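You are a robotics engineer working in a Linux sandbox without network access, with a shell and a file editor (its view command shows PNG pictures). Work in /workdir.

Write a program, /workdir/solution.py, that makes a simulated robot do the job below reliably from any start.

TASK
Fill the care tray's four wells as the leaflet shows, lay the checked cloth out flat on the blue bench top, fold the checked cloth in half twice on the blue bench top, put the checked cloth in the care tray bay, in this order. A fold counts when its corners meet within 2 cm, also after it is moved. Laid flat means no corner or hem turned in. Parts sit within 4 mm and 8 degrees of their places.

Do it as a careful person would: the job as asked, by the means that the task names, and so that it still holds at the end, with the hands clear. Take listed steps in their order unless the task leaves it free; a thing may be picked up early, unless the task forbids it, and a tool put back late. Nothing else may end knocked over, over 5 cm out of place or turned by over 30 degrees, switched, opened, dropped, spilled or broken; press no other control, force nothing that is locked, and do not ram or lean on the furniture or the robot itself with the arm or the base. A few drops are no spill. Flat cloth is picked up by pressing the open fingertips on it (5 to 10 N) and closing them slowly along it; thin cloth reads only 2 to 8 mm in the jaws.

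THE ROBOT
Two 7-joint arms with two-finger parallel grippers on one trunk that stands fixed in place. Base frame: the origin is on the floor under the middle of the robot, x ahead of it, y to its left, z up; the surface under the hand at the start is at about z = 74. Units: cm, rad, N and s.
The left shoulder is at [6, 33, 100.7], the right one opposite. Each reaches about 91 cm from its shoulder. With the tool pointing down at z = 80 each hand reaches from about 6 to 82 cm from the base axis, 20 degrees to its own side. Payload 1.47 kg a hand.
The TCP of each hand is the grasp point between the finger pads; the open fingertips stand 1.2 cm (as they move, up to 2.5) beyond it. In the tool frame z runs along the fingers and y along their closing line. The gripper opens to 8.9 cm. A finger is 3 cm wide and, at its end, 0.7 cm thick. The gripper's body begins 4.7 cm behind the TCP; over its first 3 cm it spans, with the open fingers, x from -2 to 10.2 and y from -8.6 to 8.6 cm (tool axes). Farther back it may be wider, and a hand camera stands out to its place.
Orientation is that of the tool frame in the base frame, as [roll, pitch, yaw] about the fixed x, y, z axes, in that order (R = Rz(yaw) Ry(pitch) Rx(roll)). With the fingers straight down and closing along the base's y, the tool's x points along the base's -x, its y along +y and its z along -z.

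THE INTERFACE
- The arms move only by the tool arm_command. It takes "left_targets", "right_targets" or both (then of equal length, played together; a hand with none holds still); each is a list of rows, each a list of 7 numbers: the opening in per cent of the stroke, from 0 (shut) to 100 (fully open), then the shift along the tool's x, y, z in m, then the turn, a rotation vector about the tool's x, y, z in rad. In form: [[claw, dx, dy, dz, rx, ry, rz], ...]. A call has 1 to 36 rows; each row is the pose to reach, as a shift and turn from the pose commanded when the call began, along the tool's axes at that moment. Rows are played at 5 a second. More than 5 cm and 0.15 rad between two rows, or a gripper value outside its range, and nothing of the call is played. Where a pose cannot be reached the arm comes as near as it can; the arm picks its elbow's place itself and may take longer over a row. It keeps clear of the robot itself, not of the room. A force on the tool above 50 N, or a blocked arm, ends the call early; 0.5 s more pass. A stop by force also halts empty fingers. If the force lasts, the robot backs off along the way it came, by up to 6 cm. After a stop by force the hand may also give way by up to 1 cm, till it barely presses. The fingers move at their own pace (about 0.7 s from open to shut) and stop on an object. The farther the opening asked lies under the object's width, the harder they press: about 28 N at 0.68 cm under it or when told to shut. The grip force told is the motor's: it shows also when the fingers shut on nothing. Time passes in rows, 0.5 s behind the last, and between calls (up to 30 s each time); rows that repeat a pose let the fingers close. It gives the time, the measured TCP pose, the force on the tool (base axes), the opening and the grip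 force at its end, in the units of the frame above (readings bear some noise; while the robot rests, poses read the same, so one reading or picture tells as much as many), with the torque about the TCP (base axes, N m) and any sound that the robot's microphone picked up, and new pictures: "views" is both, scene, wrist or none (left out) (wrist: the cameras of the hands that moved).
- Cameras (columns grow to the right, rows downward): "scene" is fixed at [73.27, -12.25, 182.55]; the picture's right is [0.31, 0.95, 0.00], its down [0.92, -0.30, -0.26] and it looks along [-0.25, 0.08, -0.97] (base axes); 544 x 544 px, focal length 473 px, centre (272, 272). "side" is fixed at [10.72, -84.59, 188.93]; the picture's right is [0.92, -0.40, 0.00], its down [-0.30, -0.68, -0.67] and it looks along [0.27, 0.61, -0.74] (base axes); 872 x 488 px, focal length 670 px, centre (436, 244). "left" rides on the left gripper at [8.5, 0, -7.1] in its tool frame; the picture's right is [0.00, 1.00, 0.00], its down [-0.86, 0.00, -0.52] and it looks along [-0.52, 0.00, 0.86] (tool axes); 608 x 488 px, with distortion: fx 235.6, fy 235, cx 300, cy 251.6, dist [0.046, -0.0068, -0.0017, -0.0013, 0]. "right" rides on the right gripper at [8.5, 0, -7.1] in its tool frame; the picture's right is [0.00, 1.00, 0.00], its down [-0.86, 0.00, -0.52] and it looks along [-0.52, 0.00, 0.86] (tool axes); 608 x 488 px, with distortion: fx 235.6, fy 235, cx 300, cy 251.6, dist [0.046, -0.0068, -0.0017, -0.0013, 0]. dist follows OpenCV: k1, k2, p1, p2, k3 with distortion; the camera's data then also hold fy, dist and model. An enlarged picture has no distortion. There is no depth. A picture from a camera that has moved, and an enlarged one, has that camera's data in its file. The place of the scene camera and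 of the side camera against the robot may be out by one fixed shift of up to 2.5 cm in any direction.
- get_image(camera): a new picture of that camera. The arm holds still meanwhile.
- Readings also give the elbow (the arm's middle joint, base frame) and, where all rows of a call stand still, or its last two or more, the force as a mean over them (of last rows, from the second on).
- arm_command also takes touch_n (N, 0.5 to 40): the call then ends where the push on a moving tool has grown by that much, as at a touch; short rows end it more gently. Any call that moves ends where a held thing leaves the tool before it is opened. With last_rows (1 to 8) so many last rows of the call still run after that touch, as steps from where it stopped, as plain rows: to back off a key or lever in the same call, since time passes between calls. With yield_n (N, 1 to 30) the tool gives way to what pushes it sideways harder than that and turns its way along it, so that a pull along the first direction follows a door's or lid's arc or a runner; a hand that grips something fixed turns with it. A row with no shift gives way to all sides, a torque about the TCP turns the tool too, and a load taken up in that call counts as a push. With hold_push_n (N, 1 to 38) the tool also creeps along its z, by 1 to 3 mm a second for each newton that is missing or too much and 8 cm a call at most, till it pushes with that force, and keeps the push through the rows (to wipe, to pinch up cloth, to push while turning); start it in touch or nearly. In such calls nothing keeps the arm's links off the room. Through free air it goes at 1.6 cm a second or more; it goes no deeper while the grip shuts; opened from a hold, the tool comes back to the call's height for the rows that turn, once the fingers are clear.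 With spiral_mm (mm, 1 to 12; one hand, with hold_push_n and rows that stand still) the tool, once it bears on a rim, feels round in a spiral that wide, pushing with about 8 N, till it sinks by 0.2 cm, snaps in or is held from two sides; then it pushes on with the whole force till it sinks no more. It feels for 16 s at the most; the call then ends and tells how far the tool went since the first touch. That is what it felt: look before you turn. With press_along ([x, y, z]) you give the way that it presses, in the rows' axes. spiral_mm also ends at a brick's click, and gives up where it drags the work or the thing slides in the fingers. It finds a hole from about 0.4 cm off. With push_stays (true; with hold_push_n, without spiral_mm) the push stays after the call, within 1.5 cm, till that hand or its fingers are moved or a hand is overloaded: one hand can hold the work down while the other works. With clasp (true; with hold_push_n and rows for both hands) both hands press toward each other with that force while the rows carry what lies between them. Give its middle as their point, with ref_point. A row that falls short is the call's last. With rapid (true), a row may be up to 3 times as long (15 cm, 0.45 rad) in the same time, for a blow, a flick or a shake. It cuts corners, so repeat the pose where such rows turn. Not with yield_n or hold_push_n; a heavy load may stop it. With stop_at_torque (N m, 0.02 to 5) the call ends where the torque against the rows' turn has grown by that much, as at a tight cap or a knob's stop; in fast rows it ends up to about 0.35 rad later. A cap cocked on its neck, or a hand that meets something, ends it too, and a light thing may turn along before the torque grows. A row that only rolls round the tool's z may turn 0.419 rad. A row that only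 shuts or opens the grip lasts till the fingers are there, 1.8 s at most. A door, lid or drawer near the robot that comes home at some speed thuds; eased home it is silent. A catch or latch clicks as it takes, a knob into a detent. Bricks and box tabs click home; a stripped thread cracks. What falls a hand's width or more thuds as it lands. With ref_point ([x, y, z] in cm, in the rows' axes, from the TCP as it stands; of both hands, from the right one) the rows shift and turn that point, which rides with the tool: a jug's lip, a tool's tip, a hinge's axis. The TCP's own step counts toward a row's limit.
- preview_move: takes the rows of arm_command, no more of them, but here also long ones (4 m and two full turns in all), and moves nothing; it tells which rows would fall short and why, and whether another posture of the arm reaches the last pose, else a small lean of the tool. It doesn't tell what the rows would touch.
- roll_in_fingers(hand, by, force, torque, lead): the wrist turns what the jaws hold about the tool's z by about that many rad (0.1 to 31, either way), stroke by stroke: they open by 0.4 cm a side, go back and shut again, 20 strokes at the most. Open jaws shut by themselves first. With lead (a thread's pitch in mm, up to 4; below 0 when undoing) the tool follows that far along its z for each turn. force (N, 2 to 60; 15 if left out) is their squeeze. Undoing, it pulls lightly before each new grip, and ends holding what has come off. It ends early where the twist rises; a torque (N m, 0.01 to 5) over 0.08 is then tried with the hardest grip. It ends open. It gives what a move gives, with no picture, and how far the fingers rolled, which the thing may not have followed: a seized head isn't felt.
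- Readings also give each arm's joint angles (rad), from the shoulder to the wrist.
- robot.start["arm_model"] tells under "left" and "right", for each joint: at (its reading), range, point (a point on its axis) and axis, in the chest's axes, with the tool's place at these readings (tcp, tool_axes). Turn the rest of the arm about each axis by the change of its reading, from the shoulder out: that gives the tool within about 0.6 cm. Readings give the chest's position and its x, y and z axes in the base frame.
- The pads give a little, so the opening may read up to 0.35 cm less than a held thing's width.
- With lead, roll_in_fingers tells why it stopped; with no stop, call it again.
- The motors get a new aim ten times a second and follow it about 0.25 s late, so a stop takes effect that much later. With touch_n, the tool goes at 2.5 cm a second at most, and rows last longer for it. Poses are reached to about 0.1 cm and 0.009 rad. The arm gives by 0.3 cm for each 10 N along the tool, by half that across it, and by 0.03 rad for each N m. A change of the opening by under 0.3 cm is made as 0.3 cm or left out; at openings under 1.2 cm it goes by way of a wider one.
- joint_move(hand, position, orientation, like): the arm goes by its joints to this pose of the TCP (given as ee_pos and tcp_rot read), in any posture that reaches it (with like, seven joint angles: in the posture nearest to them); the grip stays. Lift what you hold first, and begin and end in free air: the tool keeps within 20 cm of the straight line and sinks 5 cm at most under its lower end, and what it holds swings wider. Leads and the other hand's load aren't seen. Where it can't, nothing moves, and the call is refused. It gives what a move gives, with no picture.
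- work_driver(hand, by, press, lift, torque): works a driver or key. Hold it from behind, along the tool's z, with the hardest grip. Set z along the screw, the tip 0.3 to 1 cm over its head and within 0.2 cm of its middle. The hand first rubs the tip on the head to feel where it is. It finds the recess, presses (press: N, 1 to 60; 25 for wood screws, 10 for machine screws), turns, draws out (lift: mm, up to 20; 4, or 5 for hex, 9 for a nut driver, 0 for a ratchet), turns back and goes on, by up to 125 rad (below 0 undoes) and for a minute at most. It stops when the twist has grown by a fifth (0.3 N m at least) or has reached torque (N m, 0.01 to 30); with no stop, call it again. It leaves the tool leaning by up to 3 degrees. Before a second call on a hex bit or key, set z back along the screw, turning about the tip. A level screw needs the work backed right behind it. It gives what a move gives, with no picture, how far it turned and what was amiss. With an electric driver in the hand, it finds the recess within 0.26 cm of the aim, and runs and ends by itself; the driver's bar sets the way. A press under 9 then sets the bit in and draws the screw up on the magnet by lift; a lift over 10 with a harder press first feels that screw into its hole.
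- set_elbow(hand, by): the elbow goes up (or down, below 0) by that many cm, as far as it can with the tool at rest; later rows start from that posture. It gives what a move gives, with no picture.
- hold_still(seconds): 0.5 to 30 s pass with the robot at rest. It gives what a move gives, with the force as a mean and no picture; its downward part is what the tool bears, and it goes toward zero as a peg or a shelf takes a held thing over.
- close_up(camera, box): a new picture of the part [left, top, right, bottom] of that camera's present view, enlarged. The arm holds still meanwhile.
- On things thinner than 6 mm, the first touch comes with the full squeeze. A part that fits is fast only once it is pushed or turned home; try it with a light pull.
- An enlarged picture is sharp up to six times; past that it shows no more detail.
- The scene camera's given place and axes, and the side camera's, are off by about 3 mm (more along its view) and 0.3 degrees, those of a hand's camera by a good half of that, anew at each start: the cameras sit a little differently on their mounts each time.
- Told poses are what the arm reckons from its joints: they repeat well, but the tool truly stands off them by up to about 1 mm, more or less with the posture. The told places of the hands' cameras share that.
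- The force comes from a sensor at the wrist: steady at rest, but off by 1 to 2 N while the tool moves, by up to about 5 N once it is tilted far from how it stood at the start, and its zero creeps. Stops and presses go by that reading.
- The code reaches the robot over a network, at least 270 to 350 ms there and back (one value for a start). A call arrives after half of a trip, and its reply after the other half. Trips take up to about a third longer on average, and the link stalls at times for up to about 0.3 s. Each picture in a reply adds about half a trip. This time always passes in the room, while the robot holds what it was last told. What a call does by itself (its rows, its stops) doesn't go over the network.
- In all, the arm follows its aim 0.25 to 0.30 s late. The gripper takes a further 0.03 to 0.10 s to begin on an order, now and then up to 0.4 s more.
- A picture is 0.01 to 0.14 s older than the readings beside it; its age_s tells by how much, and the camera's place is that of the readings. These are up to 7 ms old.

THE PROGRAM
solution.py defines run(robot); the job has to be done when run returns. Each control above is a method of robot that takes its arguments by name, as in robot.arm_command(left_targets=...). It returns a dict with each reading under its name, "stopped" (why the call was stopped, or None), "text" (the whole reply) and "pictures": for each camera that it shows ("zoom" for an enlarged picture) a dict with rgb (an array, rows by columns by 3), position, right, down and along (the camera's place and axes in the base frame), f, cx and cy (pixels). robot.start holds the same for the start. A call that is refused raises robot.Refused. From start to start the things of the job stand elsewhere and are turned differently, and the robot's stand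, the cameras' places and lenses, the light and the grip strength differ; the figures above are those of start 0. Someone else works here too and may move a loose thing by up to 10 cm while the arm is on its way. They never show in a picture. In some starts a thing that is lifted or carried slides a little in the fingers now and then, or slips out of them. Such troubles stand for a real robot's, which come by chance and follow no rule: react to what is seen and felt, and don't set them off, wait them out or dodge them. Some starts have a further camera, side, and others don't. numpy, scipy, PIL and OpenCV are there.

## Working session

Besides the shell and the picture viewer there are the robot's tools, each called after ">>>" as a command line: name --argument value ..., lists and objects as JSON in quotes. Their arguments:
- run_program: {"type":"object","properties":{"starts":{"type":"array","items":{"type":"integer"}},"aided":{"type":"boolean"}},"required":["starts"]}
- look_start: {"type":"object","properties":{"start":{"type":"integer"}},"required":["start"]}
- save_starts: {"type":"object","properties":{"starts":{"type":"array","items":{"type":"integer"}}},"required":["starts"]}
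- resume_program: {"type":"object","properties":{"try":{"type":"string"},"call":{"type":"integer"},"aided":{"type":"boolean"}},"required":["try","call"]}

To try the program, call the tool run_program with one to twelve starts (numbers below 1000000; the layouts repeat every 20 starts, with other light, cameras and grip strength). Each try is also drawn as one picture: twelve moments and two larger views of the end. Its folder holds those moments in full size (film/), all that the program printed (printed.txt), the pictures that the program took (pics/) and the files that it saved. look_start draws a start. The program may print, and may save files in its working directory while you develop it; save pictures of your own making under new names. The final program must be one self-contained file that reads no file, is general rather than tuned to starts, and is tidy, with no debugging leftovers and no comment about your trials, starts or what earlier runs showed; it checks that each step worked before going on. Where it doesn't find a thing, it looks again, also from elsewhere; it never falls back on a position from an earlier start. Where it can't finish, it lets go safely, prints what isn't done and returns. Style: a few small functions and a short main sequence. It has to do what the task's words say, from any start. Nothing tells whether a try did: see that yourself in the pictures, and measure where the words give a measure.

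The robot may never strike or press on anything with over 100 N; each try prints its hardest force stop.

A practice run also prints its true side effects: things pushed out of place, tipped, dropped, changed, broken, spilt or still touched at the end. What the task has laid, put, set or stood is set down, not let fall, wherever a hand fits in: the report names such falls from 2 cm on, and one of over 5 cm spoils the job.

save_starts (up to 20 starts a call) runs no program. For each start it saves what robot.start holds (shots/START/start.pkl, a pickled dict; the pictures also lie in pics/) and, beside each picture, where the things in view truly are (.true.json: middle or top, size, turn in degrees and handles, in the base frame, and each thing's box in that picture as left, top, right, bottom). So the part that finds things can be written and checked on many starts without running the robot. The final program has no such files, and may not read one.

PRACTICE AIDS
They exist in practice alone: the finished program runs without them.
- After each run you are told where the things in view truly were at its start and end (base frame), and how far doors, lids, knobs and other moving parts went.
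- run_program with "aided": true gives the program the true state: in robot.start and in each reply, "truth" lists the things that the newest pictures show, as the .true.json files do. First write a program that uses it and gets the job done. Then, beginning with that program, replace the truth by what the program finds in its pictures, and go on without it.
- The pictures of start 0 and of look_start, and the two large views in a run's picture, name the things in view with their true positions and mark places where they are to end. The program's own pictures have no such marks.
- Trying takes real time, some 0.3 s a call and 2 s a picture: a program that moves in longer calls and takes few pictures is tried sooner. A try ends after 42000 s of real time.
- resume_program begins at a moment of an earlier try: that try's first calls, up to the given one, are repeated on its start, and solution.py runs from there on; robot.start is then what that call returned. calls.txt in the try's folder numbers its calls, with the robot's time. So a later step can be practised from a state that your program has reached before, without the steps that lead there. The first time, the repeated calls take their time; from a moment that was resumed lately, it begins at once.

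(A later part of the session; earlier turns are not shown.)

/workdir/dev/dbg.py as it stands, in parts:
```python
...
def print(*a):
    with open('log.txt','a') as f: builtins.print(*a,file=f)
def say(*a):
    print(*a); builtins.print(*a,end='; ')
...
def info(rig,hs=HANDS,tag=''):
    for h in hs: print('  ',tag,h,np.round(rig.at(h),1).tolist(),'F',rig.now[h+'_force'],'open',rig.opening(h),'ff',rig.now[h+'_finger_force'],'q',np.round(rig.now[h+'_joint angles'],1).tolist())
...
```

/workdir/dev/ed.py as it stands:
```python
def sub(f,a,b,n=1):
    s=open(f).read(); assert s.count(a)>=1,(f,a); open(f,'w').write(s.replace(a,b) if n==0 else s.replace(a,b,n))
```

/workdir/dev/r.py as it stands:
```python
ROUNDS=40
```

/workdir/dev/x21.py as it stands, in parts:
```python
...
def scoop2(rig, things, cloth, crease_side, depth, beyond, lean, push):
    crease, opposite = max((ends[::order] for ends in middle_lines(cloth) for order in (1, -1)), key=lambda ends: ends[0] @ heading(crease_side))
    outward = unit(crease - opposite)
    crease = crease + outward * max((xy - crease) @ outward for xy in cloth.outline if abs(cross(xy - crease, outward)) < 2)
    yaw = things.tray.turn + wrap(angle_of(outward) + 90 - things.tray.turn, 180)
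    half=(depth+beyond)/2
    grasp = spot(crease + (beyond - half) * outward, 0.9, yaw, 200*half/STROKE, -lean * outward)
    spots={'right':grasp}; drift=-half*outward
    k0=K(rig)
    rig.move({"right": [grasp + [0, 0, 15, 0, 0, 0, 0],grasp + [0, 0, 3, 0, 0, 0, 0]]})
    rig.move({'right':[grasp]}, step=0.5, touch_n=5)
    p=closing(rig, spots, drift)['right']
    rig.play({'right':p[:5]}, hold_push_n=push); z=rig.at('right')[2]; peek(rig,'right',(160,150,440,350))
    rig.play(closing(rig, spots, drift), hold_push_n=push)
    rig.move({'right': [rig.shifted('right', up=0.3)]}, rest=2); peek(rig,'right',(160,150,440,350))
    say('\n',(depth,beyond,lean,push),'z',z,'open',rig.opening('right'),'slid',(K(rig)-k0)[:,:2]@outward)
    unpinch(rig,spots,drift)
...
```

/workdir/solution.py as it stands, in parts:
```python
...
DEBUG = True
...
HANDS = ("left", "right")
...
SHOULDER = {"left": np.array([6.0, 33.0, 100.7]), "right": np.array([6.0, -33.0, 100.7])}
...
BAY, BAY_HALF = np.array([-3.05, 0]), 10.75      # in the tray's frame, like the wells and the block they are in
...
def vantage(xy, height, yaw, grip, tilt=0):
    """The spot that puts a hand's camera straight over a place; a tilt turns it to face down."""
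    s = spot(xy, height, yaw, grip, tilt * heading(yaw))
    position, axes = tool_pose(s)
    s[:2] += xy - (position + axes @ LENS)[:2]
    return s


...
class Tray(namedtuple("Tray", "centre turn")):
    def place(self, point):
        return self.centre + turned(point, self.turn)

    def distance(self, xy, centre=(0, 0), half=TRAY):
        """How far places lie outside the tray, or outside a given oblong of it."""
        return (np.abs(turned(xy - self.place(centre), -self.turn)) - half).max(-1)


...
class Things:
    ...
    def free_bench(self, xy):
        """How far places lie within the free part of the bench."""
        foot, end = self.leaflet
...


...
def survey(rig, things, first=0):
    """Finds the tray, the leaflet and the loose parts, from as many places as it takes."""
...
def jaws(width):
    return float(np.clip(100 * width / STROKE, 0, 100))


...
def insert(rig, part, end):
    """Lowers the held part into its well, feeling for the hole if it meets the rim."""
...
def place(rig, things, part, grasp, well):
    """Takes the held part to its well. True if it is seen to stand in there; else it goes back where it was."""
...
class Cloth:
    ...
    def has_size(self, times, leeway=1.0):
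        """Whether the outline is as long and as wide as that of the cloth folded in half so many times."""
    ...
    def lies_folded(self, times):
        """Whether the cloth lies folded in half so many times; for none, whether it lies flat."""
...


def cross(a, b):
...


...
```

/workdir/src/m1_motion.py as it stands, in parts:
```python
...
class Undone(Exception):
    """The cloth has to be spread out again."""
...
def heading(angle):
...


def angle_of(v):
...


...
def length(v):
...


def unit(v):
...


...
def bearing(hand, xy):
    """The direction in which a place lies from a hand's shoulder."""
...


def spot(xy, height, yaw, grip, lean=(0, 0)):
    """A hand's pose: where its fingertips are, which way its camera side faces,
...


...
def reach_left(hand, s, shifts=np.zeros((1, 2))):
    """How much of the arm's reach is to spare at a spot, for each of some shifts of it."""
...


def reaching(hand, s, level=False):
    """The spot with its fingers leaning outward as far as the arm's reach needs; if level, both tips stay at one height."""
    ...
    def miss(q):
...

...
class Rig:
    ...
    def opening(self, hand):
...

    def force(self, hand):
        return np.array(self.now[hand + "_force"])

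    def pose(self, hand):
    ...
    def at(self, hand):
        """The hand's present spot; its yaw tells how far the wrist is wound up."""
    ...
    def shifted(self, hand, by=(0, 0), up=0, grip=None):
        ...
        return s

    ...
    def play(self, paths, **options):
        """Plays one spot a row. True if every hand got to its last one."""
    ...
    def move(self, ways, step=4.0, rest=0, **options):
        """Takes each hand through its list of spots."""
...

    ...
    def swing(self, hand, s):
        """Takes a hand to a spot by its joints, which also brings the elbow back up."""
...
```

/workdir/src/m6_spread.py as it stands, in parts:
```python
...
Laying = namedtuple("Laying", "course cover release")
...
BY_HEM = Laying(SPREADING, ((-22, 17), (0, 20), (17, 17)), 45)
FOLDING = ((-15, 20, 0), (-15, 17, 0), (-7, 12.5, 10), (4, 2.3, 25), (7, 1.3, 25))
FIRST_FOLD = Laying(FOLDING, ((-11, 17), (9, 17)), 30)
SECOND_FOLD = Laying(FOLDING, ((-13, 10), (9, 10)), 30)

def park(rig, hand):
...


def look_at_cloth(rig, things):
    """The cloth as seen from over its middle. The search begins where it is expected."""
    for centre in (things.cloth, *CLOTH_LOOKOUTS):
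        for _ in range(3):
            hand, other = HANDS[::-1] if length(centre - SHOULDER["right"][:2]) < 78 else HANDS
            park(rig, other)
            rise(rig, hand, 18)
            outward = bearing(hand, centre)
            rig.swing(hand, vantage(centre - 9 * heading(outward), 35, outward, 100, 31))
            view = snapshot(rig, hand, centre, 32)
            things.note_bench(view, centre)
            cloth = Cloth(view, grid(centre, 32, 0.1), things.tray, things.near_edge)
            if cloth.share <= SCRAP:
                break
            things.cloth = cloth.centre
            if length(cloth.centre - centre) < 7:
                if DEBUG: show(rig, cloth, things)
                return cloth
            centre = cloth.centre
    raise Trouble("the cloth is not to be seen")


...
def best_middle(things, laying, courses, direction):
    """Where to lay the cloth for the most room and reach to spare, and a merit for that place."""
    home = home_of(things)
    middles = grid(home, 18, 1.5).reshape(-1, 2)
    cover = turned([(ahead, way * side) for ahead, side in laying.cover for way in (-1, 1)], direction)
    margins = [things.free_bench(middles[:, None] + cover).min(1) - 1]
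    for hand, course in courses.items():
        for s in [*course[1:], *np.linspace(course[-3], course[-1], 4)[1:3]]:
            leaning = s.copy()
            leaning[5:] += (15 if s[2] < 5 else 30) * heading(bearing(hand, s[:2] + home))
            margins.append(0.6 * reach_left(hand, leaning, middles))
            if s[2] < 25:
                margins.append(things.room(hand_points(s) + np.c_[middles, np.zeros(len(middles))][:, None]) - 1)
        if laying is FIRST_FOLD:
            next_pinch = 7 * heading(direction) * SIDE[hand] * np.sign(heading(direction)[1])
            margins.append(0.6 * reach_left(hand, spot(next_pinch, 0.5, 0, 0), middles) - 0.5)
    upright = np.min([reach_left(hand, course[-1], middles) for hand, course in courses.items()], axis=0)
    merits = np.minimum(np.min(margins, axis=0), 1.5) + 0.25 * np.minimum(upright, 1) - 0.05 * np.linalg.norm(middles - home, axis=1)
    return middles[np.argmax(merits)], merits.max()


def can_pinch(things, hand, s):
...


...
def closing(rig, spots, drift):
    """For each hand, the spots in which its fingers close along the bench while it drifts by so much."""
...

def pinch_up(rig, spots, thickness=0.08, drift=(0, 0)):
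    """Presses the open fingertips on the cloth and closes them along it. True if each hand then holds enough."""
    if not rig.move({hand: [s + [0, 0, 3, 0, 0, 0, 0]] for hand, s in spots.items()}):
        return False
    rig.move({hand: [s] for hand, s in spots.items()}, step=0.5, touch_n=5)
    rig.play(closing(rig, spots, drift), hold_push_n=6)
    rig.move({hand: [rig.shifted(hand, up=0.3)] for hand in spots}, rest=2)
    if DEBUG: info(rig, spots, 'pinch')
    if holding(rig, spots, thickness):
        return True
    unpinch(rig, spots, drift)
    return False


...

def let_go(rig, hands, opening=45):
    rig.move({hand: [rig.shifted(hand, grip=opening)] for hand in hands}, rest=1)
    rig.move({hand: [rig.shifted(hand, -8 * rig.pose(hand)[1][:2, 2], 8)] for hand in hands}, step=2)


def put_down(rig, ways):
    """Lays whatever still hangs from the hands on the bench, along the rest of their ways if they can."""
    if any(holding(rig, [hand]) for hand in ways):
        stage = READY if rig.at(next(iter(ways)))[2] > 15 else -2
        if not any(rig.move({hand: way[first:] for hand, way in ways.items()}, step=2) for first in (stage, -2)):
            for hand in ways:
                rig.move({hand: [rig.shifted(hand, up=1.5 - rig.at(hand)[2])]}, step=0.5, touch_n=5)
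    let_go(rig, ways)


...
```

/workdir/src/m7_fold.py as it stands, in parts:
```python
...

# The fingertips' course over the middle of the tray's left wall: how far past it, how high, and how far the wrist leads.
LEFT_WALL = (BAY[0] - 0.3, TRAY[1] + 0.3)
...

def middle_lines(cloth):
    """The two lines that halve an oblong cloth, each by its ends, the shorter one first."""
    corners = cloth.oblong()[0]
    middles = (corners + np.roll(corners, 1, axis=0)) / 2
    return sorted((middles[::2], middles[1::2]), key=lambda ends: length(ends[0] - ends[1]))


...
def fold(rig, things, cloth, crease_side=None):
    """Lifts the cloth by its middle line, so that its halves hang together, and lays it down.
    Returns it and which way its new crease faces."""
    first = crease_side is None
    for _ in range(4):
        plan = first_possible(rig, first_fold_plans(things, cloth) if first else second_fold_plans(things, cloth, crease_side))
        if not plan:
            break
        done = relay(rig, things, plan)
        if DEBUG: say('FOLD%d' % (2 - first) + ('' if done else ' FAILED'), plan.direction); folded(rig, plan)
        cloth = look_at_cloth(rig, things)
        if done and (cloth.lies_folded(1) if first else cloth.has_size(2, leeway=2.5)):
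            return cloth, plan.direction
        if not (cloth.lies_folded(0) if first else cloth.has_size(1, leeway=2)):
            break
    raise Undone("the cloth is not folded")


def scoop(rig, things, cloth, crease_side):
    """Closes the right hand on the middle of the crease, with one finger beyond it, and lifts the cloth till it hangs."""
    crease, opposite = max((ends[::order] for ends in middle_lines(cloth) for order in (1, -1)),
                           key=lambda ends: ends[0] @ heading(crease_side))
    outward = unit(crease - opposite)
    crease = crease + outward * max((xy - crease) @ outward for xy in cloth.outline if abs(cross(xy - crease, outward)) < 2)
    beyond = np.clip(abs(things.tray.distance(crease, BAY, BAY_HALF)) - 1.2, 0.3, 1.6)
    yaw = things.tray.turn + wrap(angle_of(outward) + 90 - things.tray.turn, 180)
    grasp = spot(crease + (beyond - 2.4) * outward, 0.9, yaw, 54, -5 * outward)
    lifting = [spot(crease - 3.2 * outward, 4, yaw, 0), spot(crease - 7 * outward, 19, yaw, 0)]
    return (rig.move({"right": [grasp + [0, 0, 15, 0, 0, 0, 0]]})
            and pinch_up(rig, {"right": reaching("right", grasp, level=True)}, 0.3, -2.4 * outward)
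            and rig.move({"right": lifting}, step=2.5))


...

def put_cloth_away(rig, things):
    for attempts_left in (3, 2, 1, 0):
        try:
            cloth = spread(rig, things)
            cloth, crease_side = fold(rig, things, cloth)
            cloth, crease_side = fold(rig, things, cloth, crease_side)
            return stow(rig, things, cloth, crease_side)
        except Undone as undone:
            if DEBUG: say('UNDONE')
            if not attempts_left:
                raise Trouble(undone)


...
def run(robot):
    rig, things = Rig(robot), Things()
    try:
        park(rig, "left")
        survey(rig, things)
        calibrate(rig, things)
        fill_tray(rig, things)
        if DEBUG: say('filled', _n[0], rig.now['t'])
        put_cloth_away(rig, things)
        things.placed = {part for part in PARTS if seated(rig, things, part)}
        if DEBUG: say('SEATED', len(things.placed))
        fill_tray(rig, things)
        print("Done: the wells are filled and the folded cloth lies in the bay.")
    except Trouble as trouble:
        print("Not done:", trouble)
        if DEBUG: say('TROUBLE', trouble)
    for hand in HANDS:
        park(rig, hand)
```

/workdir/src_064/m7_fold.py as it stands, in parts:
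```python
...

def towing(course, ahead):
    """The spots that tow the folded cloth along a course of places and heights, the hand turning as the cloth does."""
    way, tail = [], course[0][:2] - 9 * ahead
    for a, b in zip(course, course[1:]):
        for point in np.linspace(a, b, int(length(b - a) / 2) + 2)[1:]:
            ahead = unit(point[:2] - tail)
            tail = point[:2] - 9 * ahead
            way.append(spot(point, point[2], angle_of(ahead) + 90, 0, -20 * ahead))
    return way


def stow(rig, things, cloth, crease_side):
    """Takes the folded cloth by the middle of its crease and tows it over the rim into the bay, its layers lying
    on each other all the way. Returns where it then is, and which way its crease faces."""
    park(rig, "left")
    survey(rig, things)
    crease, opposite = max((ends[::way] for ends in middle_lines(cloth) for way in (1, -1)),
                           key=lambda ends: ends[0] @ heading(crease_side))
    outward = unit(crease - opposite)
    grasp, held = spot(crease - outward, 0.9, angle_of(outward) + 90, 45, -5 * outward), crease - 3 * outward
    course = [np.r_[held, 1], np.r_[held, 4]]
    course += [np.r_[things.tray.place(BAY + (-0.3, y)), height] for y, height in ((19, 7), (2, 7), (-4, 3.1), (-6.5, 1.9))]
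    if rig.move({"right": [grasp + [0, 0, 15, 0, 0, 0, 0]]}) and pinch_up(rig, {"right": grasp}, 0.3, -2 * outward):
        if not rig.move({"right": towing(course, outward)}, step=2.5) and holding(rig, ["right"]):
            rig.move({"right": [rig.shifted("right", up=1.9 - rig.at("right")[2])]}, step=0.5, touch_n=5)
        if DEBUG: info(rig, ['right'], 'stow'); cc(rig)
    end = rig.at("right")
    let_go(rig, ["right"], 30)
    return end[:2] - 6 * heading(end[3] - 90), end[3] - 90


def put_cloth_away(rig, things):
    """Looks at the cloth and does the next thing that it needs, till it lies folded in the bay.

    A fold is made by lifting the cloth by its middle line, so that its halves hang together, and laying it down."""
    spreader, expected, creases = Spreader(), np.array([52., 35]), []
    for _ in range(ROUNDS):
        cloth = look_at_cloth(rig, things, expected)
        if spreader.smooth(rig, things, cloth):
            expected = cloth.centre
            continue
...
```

```bash
cd /workdir && cat src/m2_view.py src/m4_fill.py
```

```text
# ---------------------------------------------------------------- looking

def tints(rgb):
    red, green, blue = np.moveaxis(np.log(rgb + 6), -1, 0)
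    return np.stack([red - blue, green - (red + blue) / 2, (red + green + blue) / 3], axis=-1)


def ramp(values, low, high):
    """Rises from 0 at low to 1 at high."""
    return np.clip((values - low) / (high - low), 0, 1)


class View:
    """An enlarged picture together with its camera."""

    def __init__(self, picture, shift=(0, 0, 0)):
        self.rgb = picture["rgb"].astype(np.float32)
        self.eye = np.array(picture["position"]) - [0, 0, BENCH_Z] + shift
        self.axes = np.array([picture[name] for name in ("right", "down", "along")])
        self.focus, self.middle = picture["f"], np.array([picture["cx"], picture["cy"]])
        seen = tints(self.rgb[::4, ::4]).reshape(-1, 3)
        plain = (np.abs(seen[:, 1]) < 0.09) & (seen[:, 2] > 3.3)
        blue = seen[plain & (seen[:, 0] < np.clip(np.median(seen[:, 0]) + 0.08, -0.03, 0.2))]
        self.bench = np.median(blue if len(blue) else seen, axis=0)

    def colours(self, xy, height):
        """The colours seen at a grid of places; black where the picture ends."""
        points = np.concatenate([xy, np.broadcast_to(height, xy.shape[:2])[..., None]], axis=2)
        local = (points - self.eye) @ self.axes.T
        pixels = self.middle + self.focus * local[..., :2] / np.maximum(local[..., 2:], 1e-3) - 0.5
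        return cv2.remap(self.rgb, pixels.astype(np.float32), None, cv2.INTER_LINEAR)

    def tints(self, xy, height):
        """Warmth, greenness and lightness at a grid of places, each against the bench's."""
        return np.moveaxis(tints(self.colours(xy, height)) - self.bench, 2, 0)


def grid(centre, reach, cell):
    """A square grid of places round a centre: rows run along x, columns along y."""
    line = cell * np.arange(-round(reach / cell), round(reach / cell) + 1)
    return np.stack(np.meshgrid(line, line, indexing="ij"), axis=2) + centre


def cell_of(places):
    return places[1, 0, 0] - places[0, 0, 0]


def snapshot(rig, hand, centre, reach, height=0):
    """An enlarged picture of a round patch, from where the hand is."""
    position, axes = rig.pose(hand)
    rim = np.array([[*(centre + reach * heading(a)), BENCH_Z + height] for a in range(0, 360, 15)])
    local = ((rim - position) @ axes - LENS) @ LENS_AXES.T
    lens = rig.robot.start["pictures"][hand]
    pixels = [lens["cx"], lens["cy"]] + lens["f"] * local[:, :2] / np.maximum(local[:, 2:], 1)
    size = np.array(lens["rgb"].shape[1::-1])
    box = np.r_[np.clip(pixels.min(0), 0, size - 40), np.clip(pixels.max(0), 40, size)]
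    picture = rig.call("close_up", camera=hand, box=box.astype(int).tolist())["pictures"]["zoom"]
    return View(picture, axes @ rig.lens_error[hand])


def vantage(xy, height, yaw, grip, tilt=0):
    """The spot that puts a hand's camera straight over a place; a tilt turns it to face down."""
    s = spot(xy, height, yaw, grip, tilt * heading(yaw))
    position, axes = tool_pose(s)
    s[:2] += xy - (position + axes @ LENS)[:2]
    return s


def circle(radius, centre=(0, 0)):
    """An outline as rows of a point and the normal there."""
    return np.array([[*(centre + radius * heading(a)), *heading(a)] for a in np.arange(0, 360, 1.0)])


def oblong(half, centre=(0, 0)):
    return np.array([[*(centre + half * (n + along * n[::-1])), *n] for n in np.array([[1, 0], [0, 1], [-1, 0], [0, -1]])
                     for along in np.linspace(-1, 1, 250)])


def edge_match(view, outline, height, places, turn=0):
    """For each place of a grid, the share of an outline, laid round it, that runs along edges in the picture."""
    outline = turned(outline.reshape(-1, 2), turn).reshape(-1, 4)
    cell = cell_of(places)
    margin = int(np.abs(outline[:, :2]).max() / cell) + 4
    wider = grid(places.mean((0, 1)), (len(places) // 2 + margin) * cell, cell)
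    tones = np.log(cv2.GaussianBlur(view.colours(wider, height), (0, 0), 1) + 6)
    tones += 1.5 * (tones - tones.mean(2, keepdims=True))
    gx, gy = np.gradient(tones, axis=(0, 1))
    tensor = np.stack([gx * gx, gx * gy, gy * gy]).mean(3)
    tensor /= tensor[0] + tensor[2] + 0.04 ** 2
    nx, ny = outline[:, 2:].T
    rows, columns = np.round(outline[:, :2].T / cell).astype(int) + margin
    score = 0
    for layer, weights in zip(tensor, (nx * nx - ny * ny, 4 * nx * ny, ny * ny - nx * nx)):
        kernel = np.zeros((2 * margin + 1,) * 2, np.float32)
        np.add.at(kernel, (rows, columns), weights / len(outline))
        score = score + cv2.matchTemplate(layer, kernel, cv2.TM_CCORR)
    return score


def peak(score, places):
    """The best place, as the middle of the top of the score's highest hill, and its score."""
    best = np.unravel_index(np.argmax(score), score.shape)
    hills = ndimage.label(score >= score[best] - 0.1 * abs(score[best]))[0]
    return places[hills == hills[best]].mean(0), float(score[best])


# ---------------------------------------------------------------- filling the wells

HOVER = 10.0         # the fingertips' height over what the camera measures


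def jaws(width):
    return float(np.clip(100 * width / STROKE, 0, 100))


def hand_points(s):
    """Points on the outside of the fingers, the gripper's body, the wrist and the camera at a spot."""
    half = s[4] * STROKE / 200
    fingers = [(x, side * (half + out), z) for x in (-1.5, 0, 1.5) for side in (-1, 1)
               for out, z in ((0.7, 2.3), (1.2, 0), (2.2, -2.3))]
    body = [(x, y * (half + 4.2), -4.7) for x in (-2, 2, 6, 10.5) for y in np.linspace(-1, 1, 7)]
    wrist = [(*(5 * heading(angle)), z) for angle in range(0, 360, 45) for z in (-11, -17, -23)]
    camera = list(product((8.5, 12), (-2, 2), (-8, -11)))
    position, axes = tool_pose(s)
    return position - [0, 0, BENCH_Z] + np.array(fingers + body + wrist + camera) @ axes.T


def plan_grasp(things, part):
    """The grasp with the most room round the hand and the part square in the jaws.

    A fallen part is taken with the fingers leaning toward its foot, so that it can be stood up."""
    xy, base, fallen = things.parts[part]
    outward = bearing("right", xy)
    if fallen is None:
        choices = [spot(xy, base + part.hold, outward + turn, jaws(2 * part.radius + 1.6))
                   for turn in range(-160, 161, 10)]
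    else:
        xy = xy + (0.7 * part.body - part.height / 2) * heading(fallen)
        yaws = outward + np.clip(wrap(np.array([fallen, fallen + 180]) - outward), -165, 165)
        choices = [spot(xy, base + 1, yaw, jaws(2 * part.radius + 2), -lean * heading(fallen))
                   for yaw, lean in ((yaws[0], 28), (yaws[0], 16), (yaws[0], 0), (yaws[1], 0))]

    def merit(s):
        liking = -0.002 * abs(s[3] + 90) if fallen is None else -0.03 * s[5:] @ heading(fallen)
        return min(things.room(hand_points(s), part), 2) - 0.15 * abs(s[5:] @ heading(s[3] + 90)) + liking

    return max((reaching("right", s) for s in choices), key=merit)


def hover(rig, s, height):
    """Takes the right hand high over the parts to a spot at that height."""
    goal = s.copy()
    goal[2] = height
    rise(rig, "right", RIM + HOVER)
    if not rig.move({"right": [goal]}, step=4.5, rest=1):
        rise(rig, "right", 20)
        rig.swing("right", spot(SHOULDER["right"][:2] + 40 * heading(bearing("right", s)), 22, s[3], s[4]))
        rig.move({"right": [goal]}, rest=1)


def measure(view, rounds, base, near, reach, to_beat=0.4):
    """The exact middle of something round, or None."""
    places = grid(near, reach, 0.03)
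    centre, score = peak(rounds_match(view, rounds, base, places), places)
    if DEBUG: print('   measure', np.round(centre, 2), round(score, 2))
    return centre if score > to_beat else None


def sight_well(rig, things, part, yaw=-90):
    """The middle of a part's well, seen from straight over it."""
    for _ in range(3):
        well = things.tray.place(part.well)
        hover(rig, spot(well, 0, things.tray.turn + yaw, 80), RIM + HOVER)
        seen = measure(snapshot(rig, "right", well, 6, RIM), [(RIM, part.radius + PLAY)], 0, well, 1.2)
        if seen is not None:
            return seen
        survey(rig, things)
    raise Trouble(f"the well of the {part.name} is not to be seen")


def calibrate(rig, things):
    """Finds the right camera's offset on its mount by seeing one well from opposite sides."""
    first, second = (sight_well(rig, things, TIN, yaw) for yaw in (90, -90))
    error = rig.pose("right")[1].T @ np.r_[(first - second) / 2, 0]
    if DEBUG: print('  lens', error.round(2))
    if length(error) < 0.8:
        rig.lens_error["right"] += error


def aim(rig, things, part):
    """Brings the open hand over a part and returns the grasp, or None if the part is not there.

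    Whether a part stands or has fallen is judged with the camera straight over it."""
    standing = part not in things.handled
    for _ in range(5):
        before, grasp = things.parts[part], plan_grasp(things, part)
        top = before.base + part.height
        hover(rig, grasp if standing else vantage(before.xy, 0, bearing("right", before.xy), 80), top + HOVER)
        view = snapshot(rig, "right", before.xy, 10, top / 2)
        if not things.find_part(view, part, before.xy, 6, standing):
            return None
        xy, base, fallen = things.parts[part]
        if length(xy - before.xy) > 1.2:
            continue
        if fallen is not None:
            grasp = plan_grasp(things, part)
            hover(rig, grasp, top + HOVER)
            return grasp
        xy = measure(view, part.rounds, base, xy, 0.8) if standing else None
        if xy is not None:
            grasp[:3] = *xy, base + part.hold
            return grasp
        standing = True
    return None


def holds(rig, part):
    return abs(rig.opening("right") - 2 * part.radius + 0.15) < 0.4


def grip_part(rig, part, closed):
    width = 2 * part.radius + (-0.7 if closed else 1.2)
    rig.move({"right": [rig.shifted("right", grip=jaws(width))]}, rest=2 * closed)
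    return holds(rig, part)


def pick(rig, things, part):
    """Grips a part. Returns the grasp, or None with the hand open."""
    grasp = aim(rig, things, part) if part in things.parts else None
    if grasp is None:
        return None
    things.handled.add(part)
    over = grasp + [0, 0, part.height - part.hold + 1, 0, 0, 0, 0]
    if (rig.move({"right": [over]}, step=3) and rig.move({"right": [grasp]}, step=0.5, rest=1, touch_n=5)
            and grip_part(rig, part, True)):
        if DEBUG: info(rig, ['right'], 'grip')
        return grasp
    grip_part(rig, part, False)
    return None


def carry(rig, things, part, end):
    """Takes the held part to a spot, by the lowest way that keeps it and the hand clear."""
    start = rig.at("right")
    foot = np.c_[part.radius * circle(1)[::30, :2], np.zeros(12)]
    ahead, across = heading(things.tray.turn), heading(things.tray.turn + 90)
    along = (start[:2] - end[:2]) @ across
    detours = [((0, 0), (0, 0)), (-8 * across, -8 * across)]
    detours += [(out * ahead + share * along * across, out * ahead) for share in (0, 1) for out in (8, -9)]
    for lift, detour in ((lift, detour) for lift in (RIM + 1.2, 9.5, 12.5) for detour in detours):
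        way = np.array([start, end, end, end])
        way[1:3, :2] += detour
        way[:, 2] = lift + part.hold
        samples = np.vstack([np.linspace(a, b, 20) for a, b in zip(way, way[1:])])
        if all(things.room(np.vstack([hand_points(s), foot + [s[0], s[1], lift]]), part) > 0.7 for s in samples):
            break
    else:
        way[1:3, :2] = end[:2]
    if DEBUG: print('  way', np.round(way[:, :4]).tolist())
    return rig.move({"right": [*way, end]}, step=2, rest=2) and holds(rig, part)


def set_down(rig, part, depth):
    """Lowers the held part till it bears, and lets go."""
    rig.move({"right": [rig.shifted("right", up=-depth)]}, step=0.4, touch_n=3)
    grip_part(rig, part, False)


def insert(rig, part, end):
    """Lowers the held part into its well, feeling for the hole if it meets the rim."""
    def sunk():
        return RIM + part.hold - rig.at("right")[2] > 0.8

    if DEBUG: err(rig, part, end[:2])
    seat = end.copy()
    seat[2] = max(part.hold + WELL_FLOOR - 0.3, RIM - 0.2)
    rig.move({"right": [seat]}, step=0.4, touch_n=3)
    if DEBUG: info(rig, ['right'], 'down')
    if not sunk() and holds(rig, part):
        rig.play({"right": [rig.at("right")] * 5}, hold_push_n=8, spiral_mm=4)
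        if DEBUG: info(rig, ['right'], 'spiral'); say('SPIRAL', part.name)
    return sunk()


def seated(rig, things, part):
    """Whether a part stands in its well. Only at that height do two views of it agree."""
    well, top = things.tray.place(part.well), WELL_FLOOR + part.height
    yaw, seen = things.tray.turn - 90, []
    for aside in (6, -4):
        hover(rig, vantage(well + aside * heading(yaw), 0, yaw, 80), top + HOVER)
        seen.append(measure(snapshot(rig, "right", well, 6, top / 2), part.rounds, WELL_FLOOR, well, 1.2, 0.3))
    return all(xy is not None for xy in seen) and length(seen[0] - seen[1]) < 0.5


def place(rig, things, part, grasp, well):
    """Takes the held part to its well. True if it is seen to stand in there; else it goes back where it was."""
    yaw = things.tray.turn - 90
    end = spot(well, RIM + part.hold + 0.6, yaw, rig.grip["right"], (grasp[5:] @ heading(grasp[3])) * heading(yaw))
    if carry(rig, things, part, end) and insert(rig, part, end):
        grip_part(rig, part, False)
        left_at = rig.at("right")
        if seated(rig, things, part):
            return True
        hover(rig, left_at, WELL_FLOOR + part.height + 3)
        rig.move({"right": [left_at]}, step=0.5, touch_n=5)
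        grip_part(rig, part, True)
    back = spot(grasp[:2], grasp[2] + 1.5, grasp[3], rig.grip["right"], grasp[5:])
    if holds(rig, part) and carry(rig, things, part, back):
        set_down(rig, part, 2)
    else:
        grip_part(rig, part, False)
    return False


def stand_up(rig, things, part, grasp):
    """Stands the held, fallen part on free bench; if the grasp does not allow it, lays it there to be taken anew."""
    fallen, grip = things.parts[part].fallen, rig.grip["right"]
    lean = -grasp[5:] @ heading(fallen)
    places = [things.tray.place((x, y)) for x in (6, 11) for y in (22, 26, 31)]
    if lean > 12:
        ends = [spot(xy, 0.7 * part.body + 1.5, 0, grip, (90 - lean, 0)) for xy in places]
    else:
        ends = [spot(xy, 2.5, grasp[3] - fallen + 90, grip, turned(grasp[5:], 90 - fallen)) for xy in places]
    end = max(ends, key=lambda s: min(things.room(np.vstack([hand_points(s), [*s[:2], 0]]), part), 5))
    lifted, over = rig.at("right"), end.copy()
    lifted[2] = over[2] = 14
    turning = np.r_[over[:5], turned(lifted[5:], over[3] - lifted[3])]
    if rig.move({"right": [lifted, turning, over, end]}, step=2.5, rest=1) and holds(rig, part):
        set_down(rig, part, 3)
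        rig.move({"right": [rig.shifted("right", -7 * rig.pose("right")[1][:2, 2], 4)]}, step=2)
    elif holds(rig, part):
        set_down(rig, part, rig.at("right")[2])
    rise(rig, "right", 20)


def fill_well(rig, things, part):
    for attempt in range(10):
        well = sight_well(rig, things, part)
        grasp = pick(rig, things, part)
        if grasp is not None and things.parts[part].fallen is not None:
            if DEBUG: say('STANDUP', part.name)
            stand_up(rig, things, part, grasp)
        elif grasp is not None and place(rig, things, part, grasp, well):
            break
        if DEBUG: say('RETRY', part.name, rig.now['t']); err(rig, part, np.zeros(2))
        survey(rig, things, attempt)
        if part in things.handled and seated(rig, things, part):
            break
    else:
        raise Trouble(f"the {part.name} is not in its well")
    things.note_placed([part])
```

```bash
cd /workdir && cat src/m3_find.py; cat dev/ed.py
```

```text
# ---------------------------------------------------------------- finding the tray and the parts

# Where a part is: its middle, the height of what it rests on, and where its top points if it has fallen over.
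Lie = namedtuple("Lie", "xy base fallen")
LOOKOUTS = np.array([(52., -25), (60, -8), (60, -42), (42, -35), (45, 5)])
CLOTH_LOOKOUTS = np.array([(52., 35), (55, 5), (42, -30), (35, 25), (70, 25), (50, 55)])


class Tray(namedtuple("Tray", "centre turn")):
    def place(self, point):
        return self.centre + turned(point, self.turn)

    def distance(self, xy, centre=(0, 0), half=TRAY):
        """How far places lie outside the tray, or outside a given oblong of it."""
        return (np.abs(turned(xy - self.place(centre), -self.turn)) - half).max(-1)


def find_tray(view, near, reach):
    """The tray by its outline and wells, or None."""
    outline = np.vstack([oblong(TRAY)] + [circle(part.radius + PLAY, part.well) for part in PARTS])
    places = grid(near, reach, 0.2)
    centre, score, turn = max(((*peak(edge_match(view, outline, RIM, places, turn), places), turn)
                               for turn in range(-40, 41, 2)), key=lambda found: found[1])
    return Tray(centre, turn) if score > 0.5 else None


def find_leaflet(view, tray):
    """The x of the leaflet's foot and the y of its left end, or None."""
    places = grid(tray.centre + [TRAY[0] + 37, 0], 35, 0.5)
    warm, _, light = view.tints(places, 0)
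    paper = ndimage.binary_closing((warm - 0.1 * light > 0.1) & (light > -2), np.ones((3, 7)))
    paper = ndimage.binary_opening(paper, np.ones((4, 40)))
    rows = np.flatnonzero(paper[:, len(places) // 2])
    if not len(rows):
        return None
    return places[rows[0], 0, 0] - 0.5, places[0, np.flatnonzero(paper[rows[0]:rows[0] + 4].any(0))[-1], 1]


def disc_mean(values, radius, cell, hole=0.0):
    """The mean of a map over a disc or ring round each of its places."""
    distance = np.linalg.norm(grid(0, radius, cell), axis=2)
    kernel = ((distance <= radius) & (distance >= hole)).astype(np.float32)
    return cv2.filter2D(values.astype(np.float32), -1, kernel / kernel.sum())


def largest(mask):
    labels, count = ndimage.label(mask)
    return labels == 1 + np.argmax(np.bincount(labels.ravel())[1:]) if count else mask


def bare_bench(view, places):
    warm, green, light = view.tints(places, 0)
    return (warm < 0.17) & (np.abs(green) < 0.08) & (light > -1.8)


def bench_top(view, places):
    """Which places lie within the part of the bench that the picture shows."""
    bare = largest(ndimage.binary_opening(bare_bench(view, places), np.ones((7, 7))))
    hull = np.zeros(bare.shape, np.uint8)
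    if bare.any():
        cv2.fillConvexPoly(hull, cv2.convexHull(cv2.findNonZero(bare.astype(np.uint8))), 1)
    return hull > 0


def top_colour(part, warm, green, light):
    """How well tints fit a part's cap, lid or knob."""
    if part is BOTTLE:
        return ramp(warm, 0.85, 0.6) * ramp(warm, -0.1, 0.1) * ramp(light, 0.5, 0.2)
    if part is TIN:
        return ramp(green, -0.1, -0.25)
    if part is JAR:
        return ramp(warm - 0.28 * light, -0.1, -0.4)
    return ramp(warm, 0.2, 0.45) * ramp(warm, 1.5, 1.2) * ramp(green, -0.15, -0.05)


def body_colour(part, warm, green, _):
    if part is BOTTLE:
        return ramp(warm, 0.7, 1.2) * ramp(green, -0.25, -0.15)
    return ramp(warm, 0.2, 0.45) if part is BRUSH else ramp(warm, 0, 0.15)


def rounds_match(view, rounds, base, places):
    return np.mean([edge_match(view, circle(radius), base + height, places) for height, radius in rounds], axis=0)


def likeness(view, part, places, base, fallen):
    """How much the picture looks as if the part stood, or lay that way, at each place."""
    def share(colour, along, size):
        """The share of that colour round the point so far up the part."""
        if fallen is None:
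            seen = view.tints(places, base + along)
        else:
            seen = view.tints(places + (along - part.height / 2) * heading(fallen), base + part.radius + 0.5)
        return disc_mean(colour(part, *seen), size, cell_of(places))

    if fallen is None:
        colours = share(top_colour, *part.rounds[0])
        if part in (BOTTLE, BRUSH):
            colours *= ramp(share(body_colour, 0.6 * part.height, part.radius), 0, 0.25 if part is BOTTLE else 0.9)
        edge = rounds_match(view, part.rounds, base, places)
    else:
        colours = share(top_colour, part.height - 0.7, 0.6)
        for along in (0.8, 0.65 * part.height):
            colours *= ramp(share(body_colour, along, 0.8), 0, 0.7)
        body = oblong(np.array([part.body / 2, part.radius]), ((part.body - part.height) / 2, 0))
        edge = edge_match(view, body[250:], base + part.radius, places, fallen)
    if part is TIN:
        colours = ramp(colours, 0.3, 0.7)
    return colours * ramp(ndimage.maximum_filter(edge, 2), -0.1, 0.65)


class Things:
    """What is known of the bench, the tray, the leaflet, the parts and the cloth's place."""

    def __init__(self):
        self.tray = self.leaflet = None
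        self.parts, self.handled, self.placed = {}, set(), set()
        self.near_edge, self.left_edge = np.inf, -np.inf
        self.cloth = CLOTH_LOOKOUTS[0]

    def note_bench(self, view, centre):
        """Widens the known part of the bench by what a picture shows of it."""
        places = grid(centre, 44, 0.4)
        bare = largest(ndimage.binary_opening(bare_bench(view, places), np.ones((4, 4))))
        if bare.any():
            x, y = np.where(bare, places[..., 0], np.inf).min(0), np.where(bare, places[..., 1], -np.inf).max(1)
            self.near_edge = min(self.near_edge, np.percentile(x[np.isfinite(x)], 25) + 1)
            self.left_edge = max(self.left_edge, np.percentile(y[np.isfinite(y)], 75))

    def note_placed(self, parts):
        self.placed |= set(parts)
        self.parts.update({part: Lie(self.tray.place(part.well), WELL_FLOOR, None) for part in self.placed})

    def others(self, part):
        return {other: lie for other, lie in self.parts.items() if other is not part}

    def footings(self, view, part, places):
        """For the bench, the bay and the block of wells: its height, and how well a part could rest on each place."""
        free = np.ones(places.shape[:2])
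        for other, lie in self.others(part).items():
            free *= np.linalg.norm(places - lie.xy, axis=2) > other.radius + part.radius - 1
        bench = ramp(disc_mean(bare_bench(view, places), part.radius + 3, cell_of(places), part.radius + 0.5), 0.1, 0.4)
        bench *= self.tray.distance(places) > part.radius - 1
        bench *= (places[..., 0] < self.leaflet[0] - 1) | (places[..., 1] > self.leaflet[1] + 2)
        if np.ptp(places[..., 0]) > 30:
            bench *= ndimage.binary_erosion(bench_top(view, places), iterations=5)
        bay = self.tray.distance(places, BAY, BAY_HALF) < 0.5 - part.radius
        block = (self.tray.distance(places) < 0) & (self.tray.distance(places, BAY, BAY_HALF) > 0)
        on_wood = free * (0.65 if part is BRUSH else 0.85)
        return (0, free * bench), (BAY_FLOOR, on_wood * bay), (RIM, on_wood * block)

    def find_part(self, view, part, near, reach, standing=False, to_beat=0.5):
        """Notes where a part is and returns how well it shows there, or 0.

        A part that has been in the hand may have fallen anywhere."""
        places = grid(near, reach, 0.2)
        footings = self.footings(view, part, places)
        guesses = [(*footing, None) for footing in footings[:3 if part in self.handled else 1]]
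        if part in self.handled and not standing:
            guesses += [(*footing, fallen) for footing in footings[:2] for fallen in range(0, 360, 15 if reach > 15 else 6)]
        best = 0
        for base, footing, fallen in guesses:
            if footing.max() > max(best, to_beat):
                xy, score = peak(footing * likeness(view, part, places, base, fallen), places)
                if score > max(best, to_beat):
                    best, self.parts[part] = score, Lie(xy, base, fallen)
        if DEBUG: print('   find', part.name, best and (np.round(self.parts[part].xy, 1), *self.parts[part][1:]), round(best, 2))
        return best

    def room(self, points, part=None):
        """How far each set of points stays from everything but the given part."""
        xy, height = points[..., :2], points[..., 2]
        foot, end = self.leaflet
        tray = np.maximum(self.tray.distance(xy), -self.tray.distance(xy, BAY, BAY_HALF))
        gaps = [np.maximum(tray, height - RIM),
                np.max([foot + 0.36 * height - xy[..., 0], xy[..., 1] - end, height - 27], axis=0)]
        for other, lie in self.others(part).items():
            radius = other.radius if lie.fallen is None else other.height / 2
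            gaps.append(np.maximum(np.linalg.norm(xy - lie.xy, axis=-1) - radius, height - lie.base - other.height))
        return np.min(gaps, axis=(0, -1))

    def free_bench(self, xy):
        """How far places lie within the free part of the bench."""
        foot, end = self.leaflet
        return np.min([xy[..., 0] - self.near_edge, self.left_edge - xy[..., 1], self.tray.distance(xy),
                       xy[..., 1] - self.tray.centre[1], np.maximum(foot - xy[..., 0], xy[..., 1] - end)], axis=0)


def rise(rig, hand, height):
    if rig.at(hand)[2] < height - 1:
        rig.move({hand: [rig.shifted(hand, up=height - rig.at(hand)[2])]})


def survey(rig, things, first=0):
    """Finds the tray, the leaflet and the loose parts, from as many places as it takes."""
    rise(rig, "right", 20)
    things.tray = things.leaflet = None
    things.parts, views = {}, []
    sure = {part: 0.5 for part in (TIN, JAR, BOTTLE, BRUSH) if part not in things.placed}
    for lookout in np.roll(LOOKOUTS, -first, axis=0):
        rig.swing("right", vantage(lookout, 34, 0, 100, 31))
        views.append((snapshot(rig, "right", lookout, 44), lookout))
        things.note_bench(*views[-1])
        things.tray = things.tray or find_tray(*views[-1], 30)
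        things.leaflet = things.leaflet or things.tray and find_leaflet(views[-1][0], things.tray)
        if things.leaflet:
            things.note_placed([])
            for (view, centre), part in product(views, sure):
                if sure[part] < 0.8:
                    sure[part] = max(sure[part], things.find_part(view, part, centre, 44, to_beat=sure[part]))
            views = []
            if all(score >= 0.8 for score in sure.values()):
                break
    if not things.leaflet:
        raise Trouble("the tray and its leaflet are not to be seen")
def sub(f,a,b,n=1):
    s=open(f).read(); assert s.count(a)>=1,(f,a); open(f,'w').write(s.replace(a,b) if n==0 else s.replace(a,b,n))
```

```bash
cd /workdir && cp -r src src_083 && python3 - <<'EOF'
import sys; sys.path.insert(0,'dev')
from ed import sub
f='src/m7_fold.py'; s=open(f).read()
a=s.index("# The fingertips' course over the middle"); b=s.index("def middle_lines")
s=s[:a]+'''# The fingertips' course over the tray's left wall: how far to the left of the bay's middle, and how high.
INTO_THE_BAY = ((19, 7), (2, 7), (-4, 3.1), (-6.5, 1.9))


'''+s[b:]
s=s.replace("if done and (cloth.lies_folded(1) if first else cloth.has_size(2, leeway=2.5)):","if done and cloth.lies_folded(1 if first else 2):")
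a=s.index("def scoop("); b=s.index("def put_cloth_away")
s=s[:a]+'''def towing(course, ahead):
    """The spots that tow the folded cloth along a course of places and heights, the hand turning as the cloth does."""
    way, tail = [], course[0][:2] - 9 * ahead
    for a, b in zip(course, course[1:]):
        for point in np.linspace(a, b, int(length(b - a) / 2) + 2)[1:]:
            ahead = unit(point[:2] - tail)
            tail = point[:2] - 9 * ahead
            way.append(spot(point, point[2], angle_of(ahead) + 90, 0, -20 * ahead))
    return way


def tow(rig, things, cloth, crease_side, bite):
    """Closes the right hand on the middle of the crease, with one finger beyond it, and draws the cloth over the wall
    into the bay, its layers lying on each other all the way. Returns which way the crease then faces."""
    crease, opposite = max((ends[::order] for ends in middle_lines(cloth) for order in (1, -1)),
                           key=lambda ends: ends[0] @ heading(crease_side))
    outward = unit(crease - opposite)
    crease = crease + outward * max((xy - crease) @ outward for xy in cloth.outline if abs(cross(xy - crease, outward)) < 2)
    half = (bite + 1.1) / 2
    grasp = reaching("right", spot(crease + (half - bite) * outward, 0.9, angle_of(outward) + 90, jaws(2 * half), -4 * outward), True)
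    course = [np.r_[crease - bite * outward, height] for height in (1, 4)]
    course += [np.r_[things.tray.place(BAY + (-0.3, aside)), height] for aside, height in INTO_THE_BAY]
    if not can_pinch(things, "right", grasp):
        raise Undone("the folded cloth cannot be taken")
    if rig.move({"right": [grasp + [0, 0, 15, 0, 0, 0, 0]]}) and pinch_up(rig, {"right": grasp}, 0.3, -half * outward, push=9):
        if not rig.move({"right": towing(course, outward)}, step=2.5):
            lower(rig, "right", 1.9)
        crease_side = rig.at("right")[3] - 90
        things.cloth = rig.at("right")[:2] - 6 * heading(crease_side)
        if DEBUG: info(rig, ['right'], 'stow'); say('TOW', rig.opening('right'))
    let_go(rig, ["right"], 30)
    return crease_side


def stow(rig, things, cloth, crease_side):
    """Takes the folded cloth to the bay, biting deeper after a miss."""
    for bite in (3.1, 3.6, 3.9):
        park(rig, "left")
        survey(rig, things)
        crease_side = tow(rig, things, cloth, crease_side, bite)
        cloth = look_at_cloth(rig, things)
        if not cloth.lies_folded(2):
            break
        if things.tray.distance(cloth.outline, BAY, BAY_HALF).max() < 0.3:
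            return
        if things.free_bench(cloth.outline).min() < -1:
            break
    raise Undone("the cloth does not lie folded in the bay")


'''+s[b:]
s=s.replace('''    except Trouble as trouble:
        print("Not done:", trouble)
        if DEBUG: say('TROUBLE', trouble)
    for hand in HANDS:
        park(rig, hand)''','''    except (Trouble, robot.Refused) as trouble:
        print("Not done:", trouble)
        if DEBUG: say('TROUBLE', trouble)
    for hand in HANDS:
        if rig.is_gripping(hand):
            lower(rig, hand, 1.5)
            let_go(rig, [hand], 80)
        park(rig, hand)''')
open(f,'w').write(s)

f='src/m1_motion.py'
sub(f,'''    def force(self, hand):
        return np.array(self.now[hand + "_force"])
''','''    def is_gripping(self, hand):
        return self.now[hand + "_finger_force"] > 2 and self.opening(hand) > 0.08
''')
f='src/m6_spread.py'
sub(f,'''FOLDING = ((-15, 20, 0), (-15, 17, 0), (-7, 12.5, 10), (4, 2.3, 25), (7, 1.3, 25))
FIRST_FOLD = Laying(FOLDING, ((-11, 17), (9, 17)), 30)
SECOND_FOLD = Laying(FOLDING, ((-13, 10), (9, 10)), 30)''','''FIRST_FOLD = Laying(((-15, 20, 0), (-15, 17, 0), (-7, 12.5, 10), (4, 2.3, 25), (7, 1.3, 25)), ((-11, 17), (9, 17)), 30)
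SECOND_FOLD = Laying(((-15, 20, 15), (-15, 17, 15), (-11, 12, 15), (2, 2.8, 25), (8, 1.3, 25)), ((-15, 10), (10, 10)), 30)''')
sub(f,'''            outward = bearing(hand, centre)
            rig.swing(hand, vantage(centre - 9 * heading(outward), 35, outward, 100, 31))
''','''            outward, tilt = bearing(hand, centre), np.clip(length(centre - SHOULDER[hand][:2]) - 12, 15, 31)
            rig.swing(hand, vantage(centre + 0.8 * (20 - tilt) * heading(outward), 35, outward, 100, tilt))
''')
sub(f,'''        if laying is FIRST_FOLD:
''','''        margins.append(0.6 * (41.5 - reach_left(hand, course[-1], middles)) + 1.5)
        if laying is FIRST_FOLD:
''')
sub(f,"leaning[5:] += (15 if s[2] < 5 else 30) * heading(bearing(hand, s[:2] + home))",
      "leaning[5:] += (15 if s[2] < 5 else 30 - length(s[5:])) * heading(bearing(hand, s[:2] + home))")
sub(f,"def pinch_up(rig, spots, thickness=0.08, drift=(0, 0)):","def pinch_up(rig, spots, thickness=0.08, drift=(0, 0), push=6):")
sub(f,"rig.play(closing(rig, spots, drift), hold_push_n=6)","rig.play(closing(rig, spots, drift), hold_push_n=push)")
sub(f,'''def let_go(rig''','''def lower(rig, hand, height):
    rig.move({hand: [rig.shifted(hand, up=height - rig.at(hand)[2])]}, step=0.5, touch_n=5)


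def let_go(rig''')
sub(f,"                rig.move({hand: [rig.shifted(hand, up=1.5 - rig.at(hand)[2])]}, step=0.5, touch_n=5)\n","                lower(rig, hand, 1.5)\n")
EOF
grep -n "\.force(" src/*.py; ./mk.sh src/m[0-7]*.py dev/dbg.py dev/r.py; python3 -c "import solution"; python3 -m pyflakes solution.py 2>/dev/null | head; cat dev/t_plan.py | head -30
```

```text
import sys,time; sys.path.insert(0,'/workdir/dev')
from look1 import *
g=load('m0_head','m1_motion','m2_view','m3_find','m4_fill','m5_cloth','m6_spread','m7_fold'); globals().update(g)
def setup(a):
    l=get(a); T=Things(); T.tray=Tray(np.array(l['tray'][0]),l['tray'][1]); b=T.tray.centre+(16.4,33)
    T.near_edge=b[0]-34; T.left_edge=b[1]+62; T.leaflet=(b[0]+12.5,b[1]-9); T.note_placed(PARTS)
    return T,Cloth(mk(l['pic']),grid(np.array(l['centre']),27,0.1),T.tray,T.near_edge)
def top(ch,n=2):
    return [(round(float(p.merit),1),p.middle.round().tolist(),int(p.direction),{h[0]:np.round(w[1,[0,1,3]]).tolist() for h,w in p.ways.items()}) for p in sorted(ch,key=lambda p:-p.merit)[:n]]
if __name__=='__main__':
  for a in sys.argv[1:]:
    T,c=setup(a); t=time.time(); print(a,round(c.share,2))
    if c.lies_folded(0): print(' F1',top(first_fold_plans(T,c)))
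    elif c.lies_folded(1): print(' F2',top(second_fold_plans(T,c,240)))
    else:
        for ch in list(hem_plans(T,c))[:3]: print(' H',top(ch,1))
        print(' E',top(edge_plans(T,c),1)); print(' T',top(next(tip_plans(T,c)),1))
    print(' %.1fs'%(time.time()-t))
```

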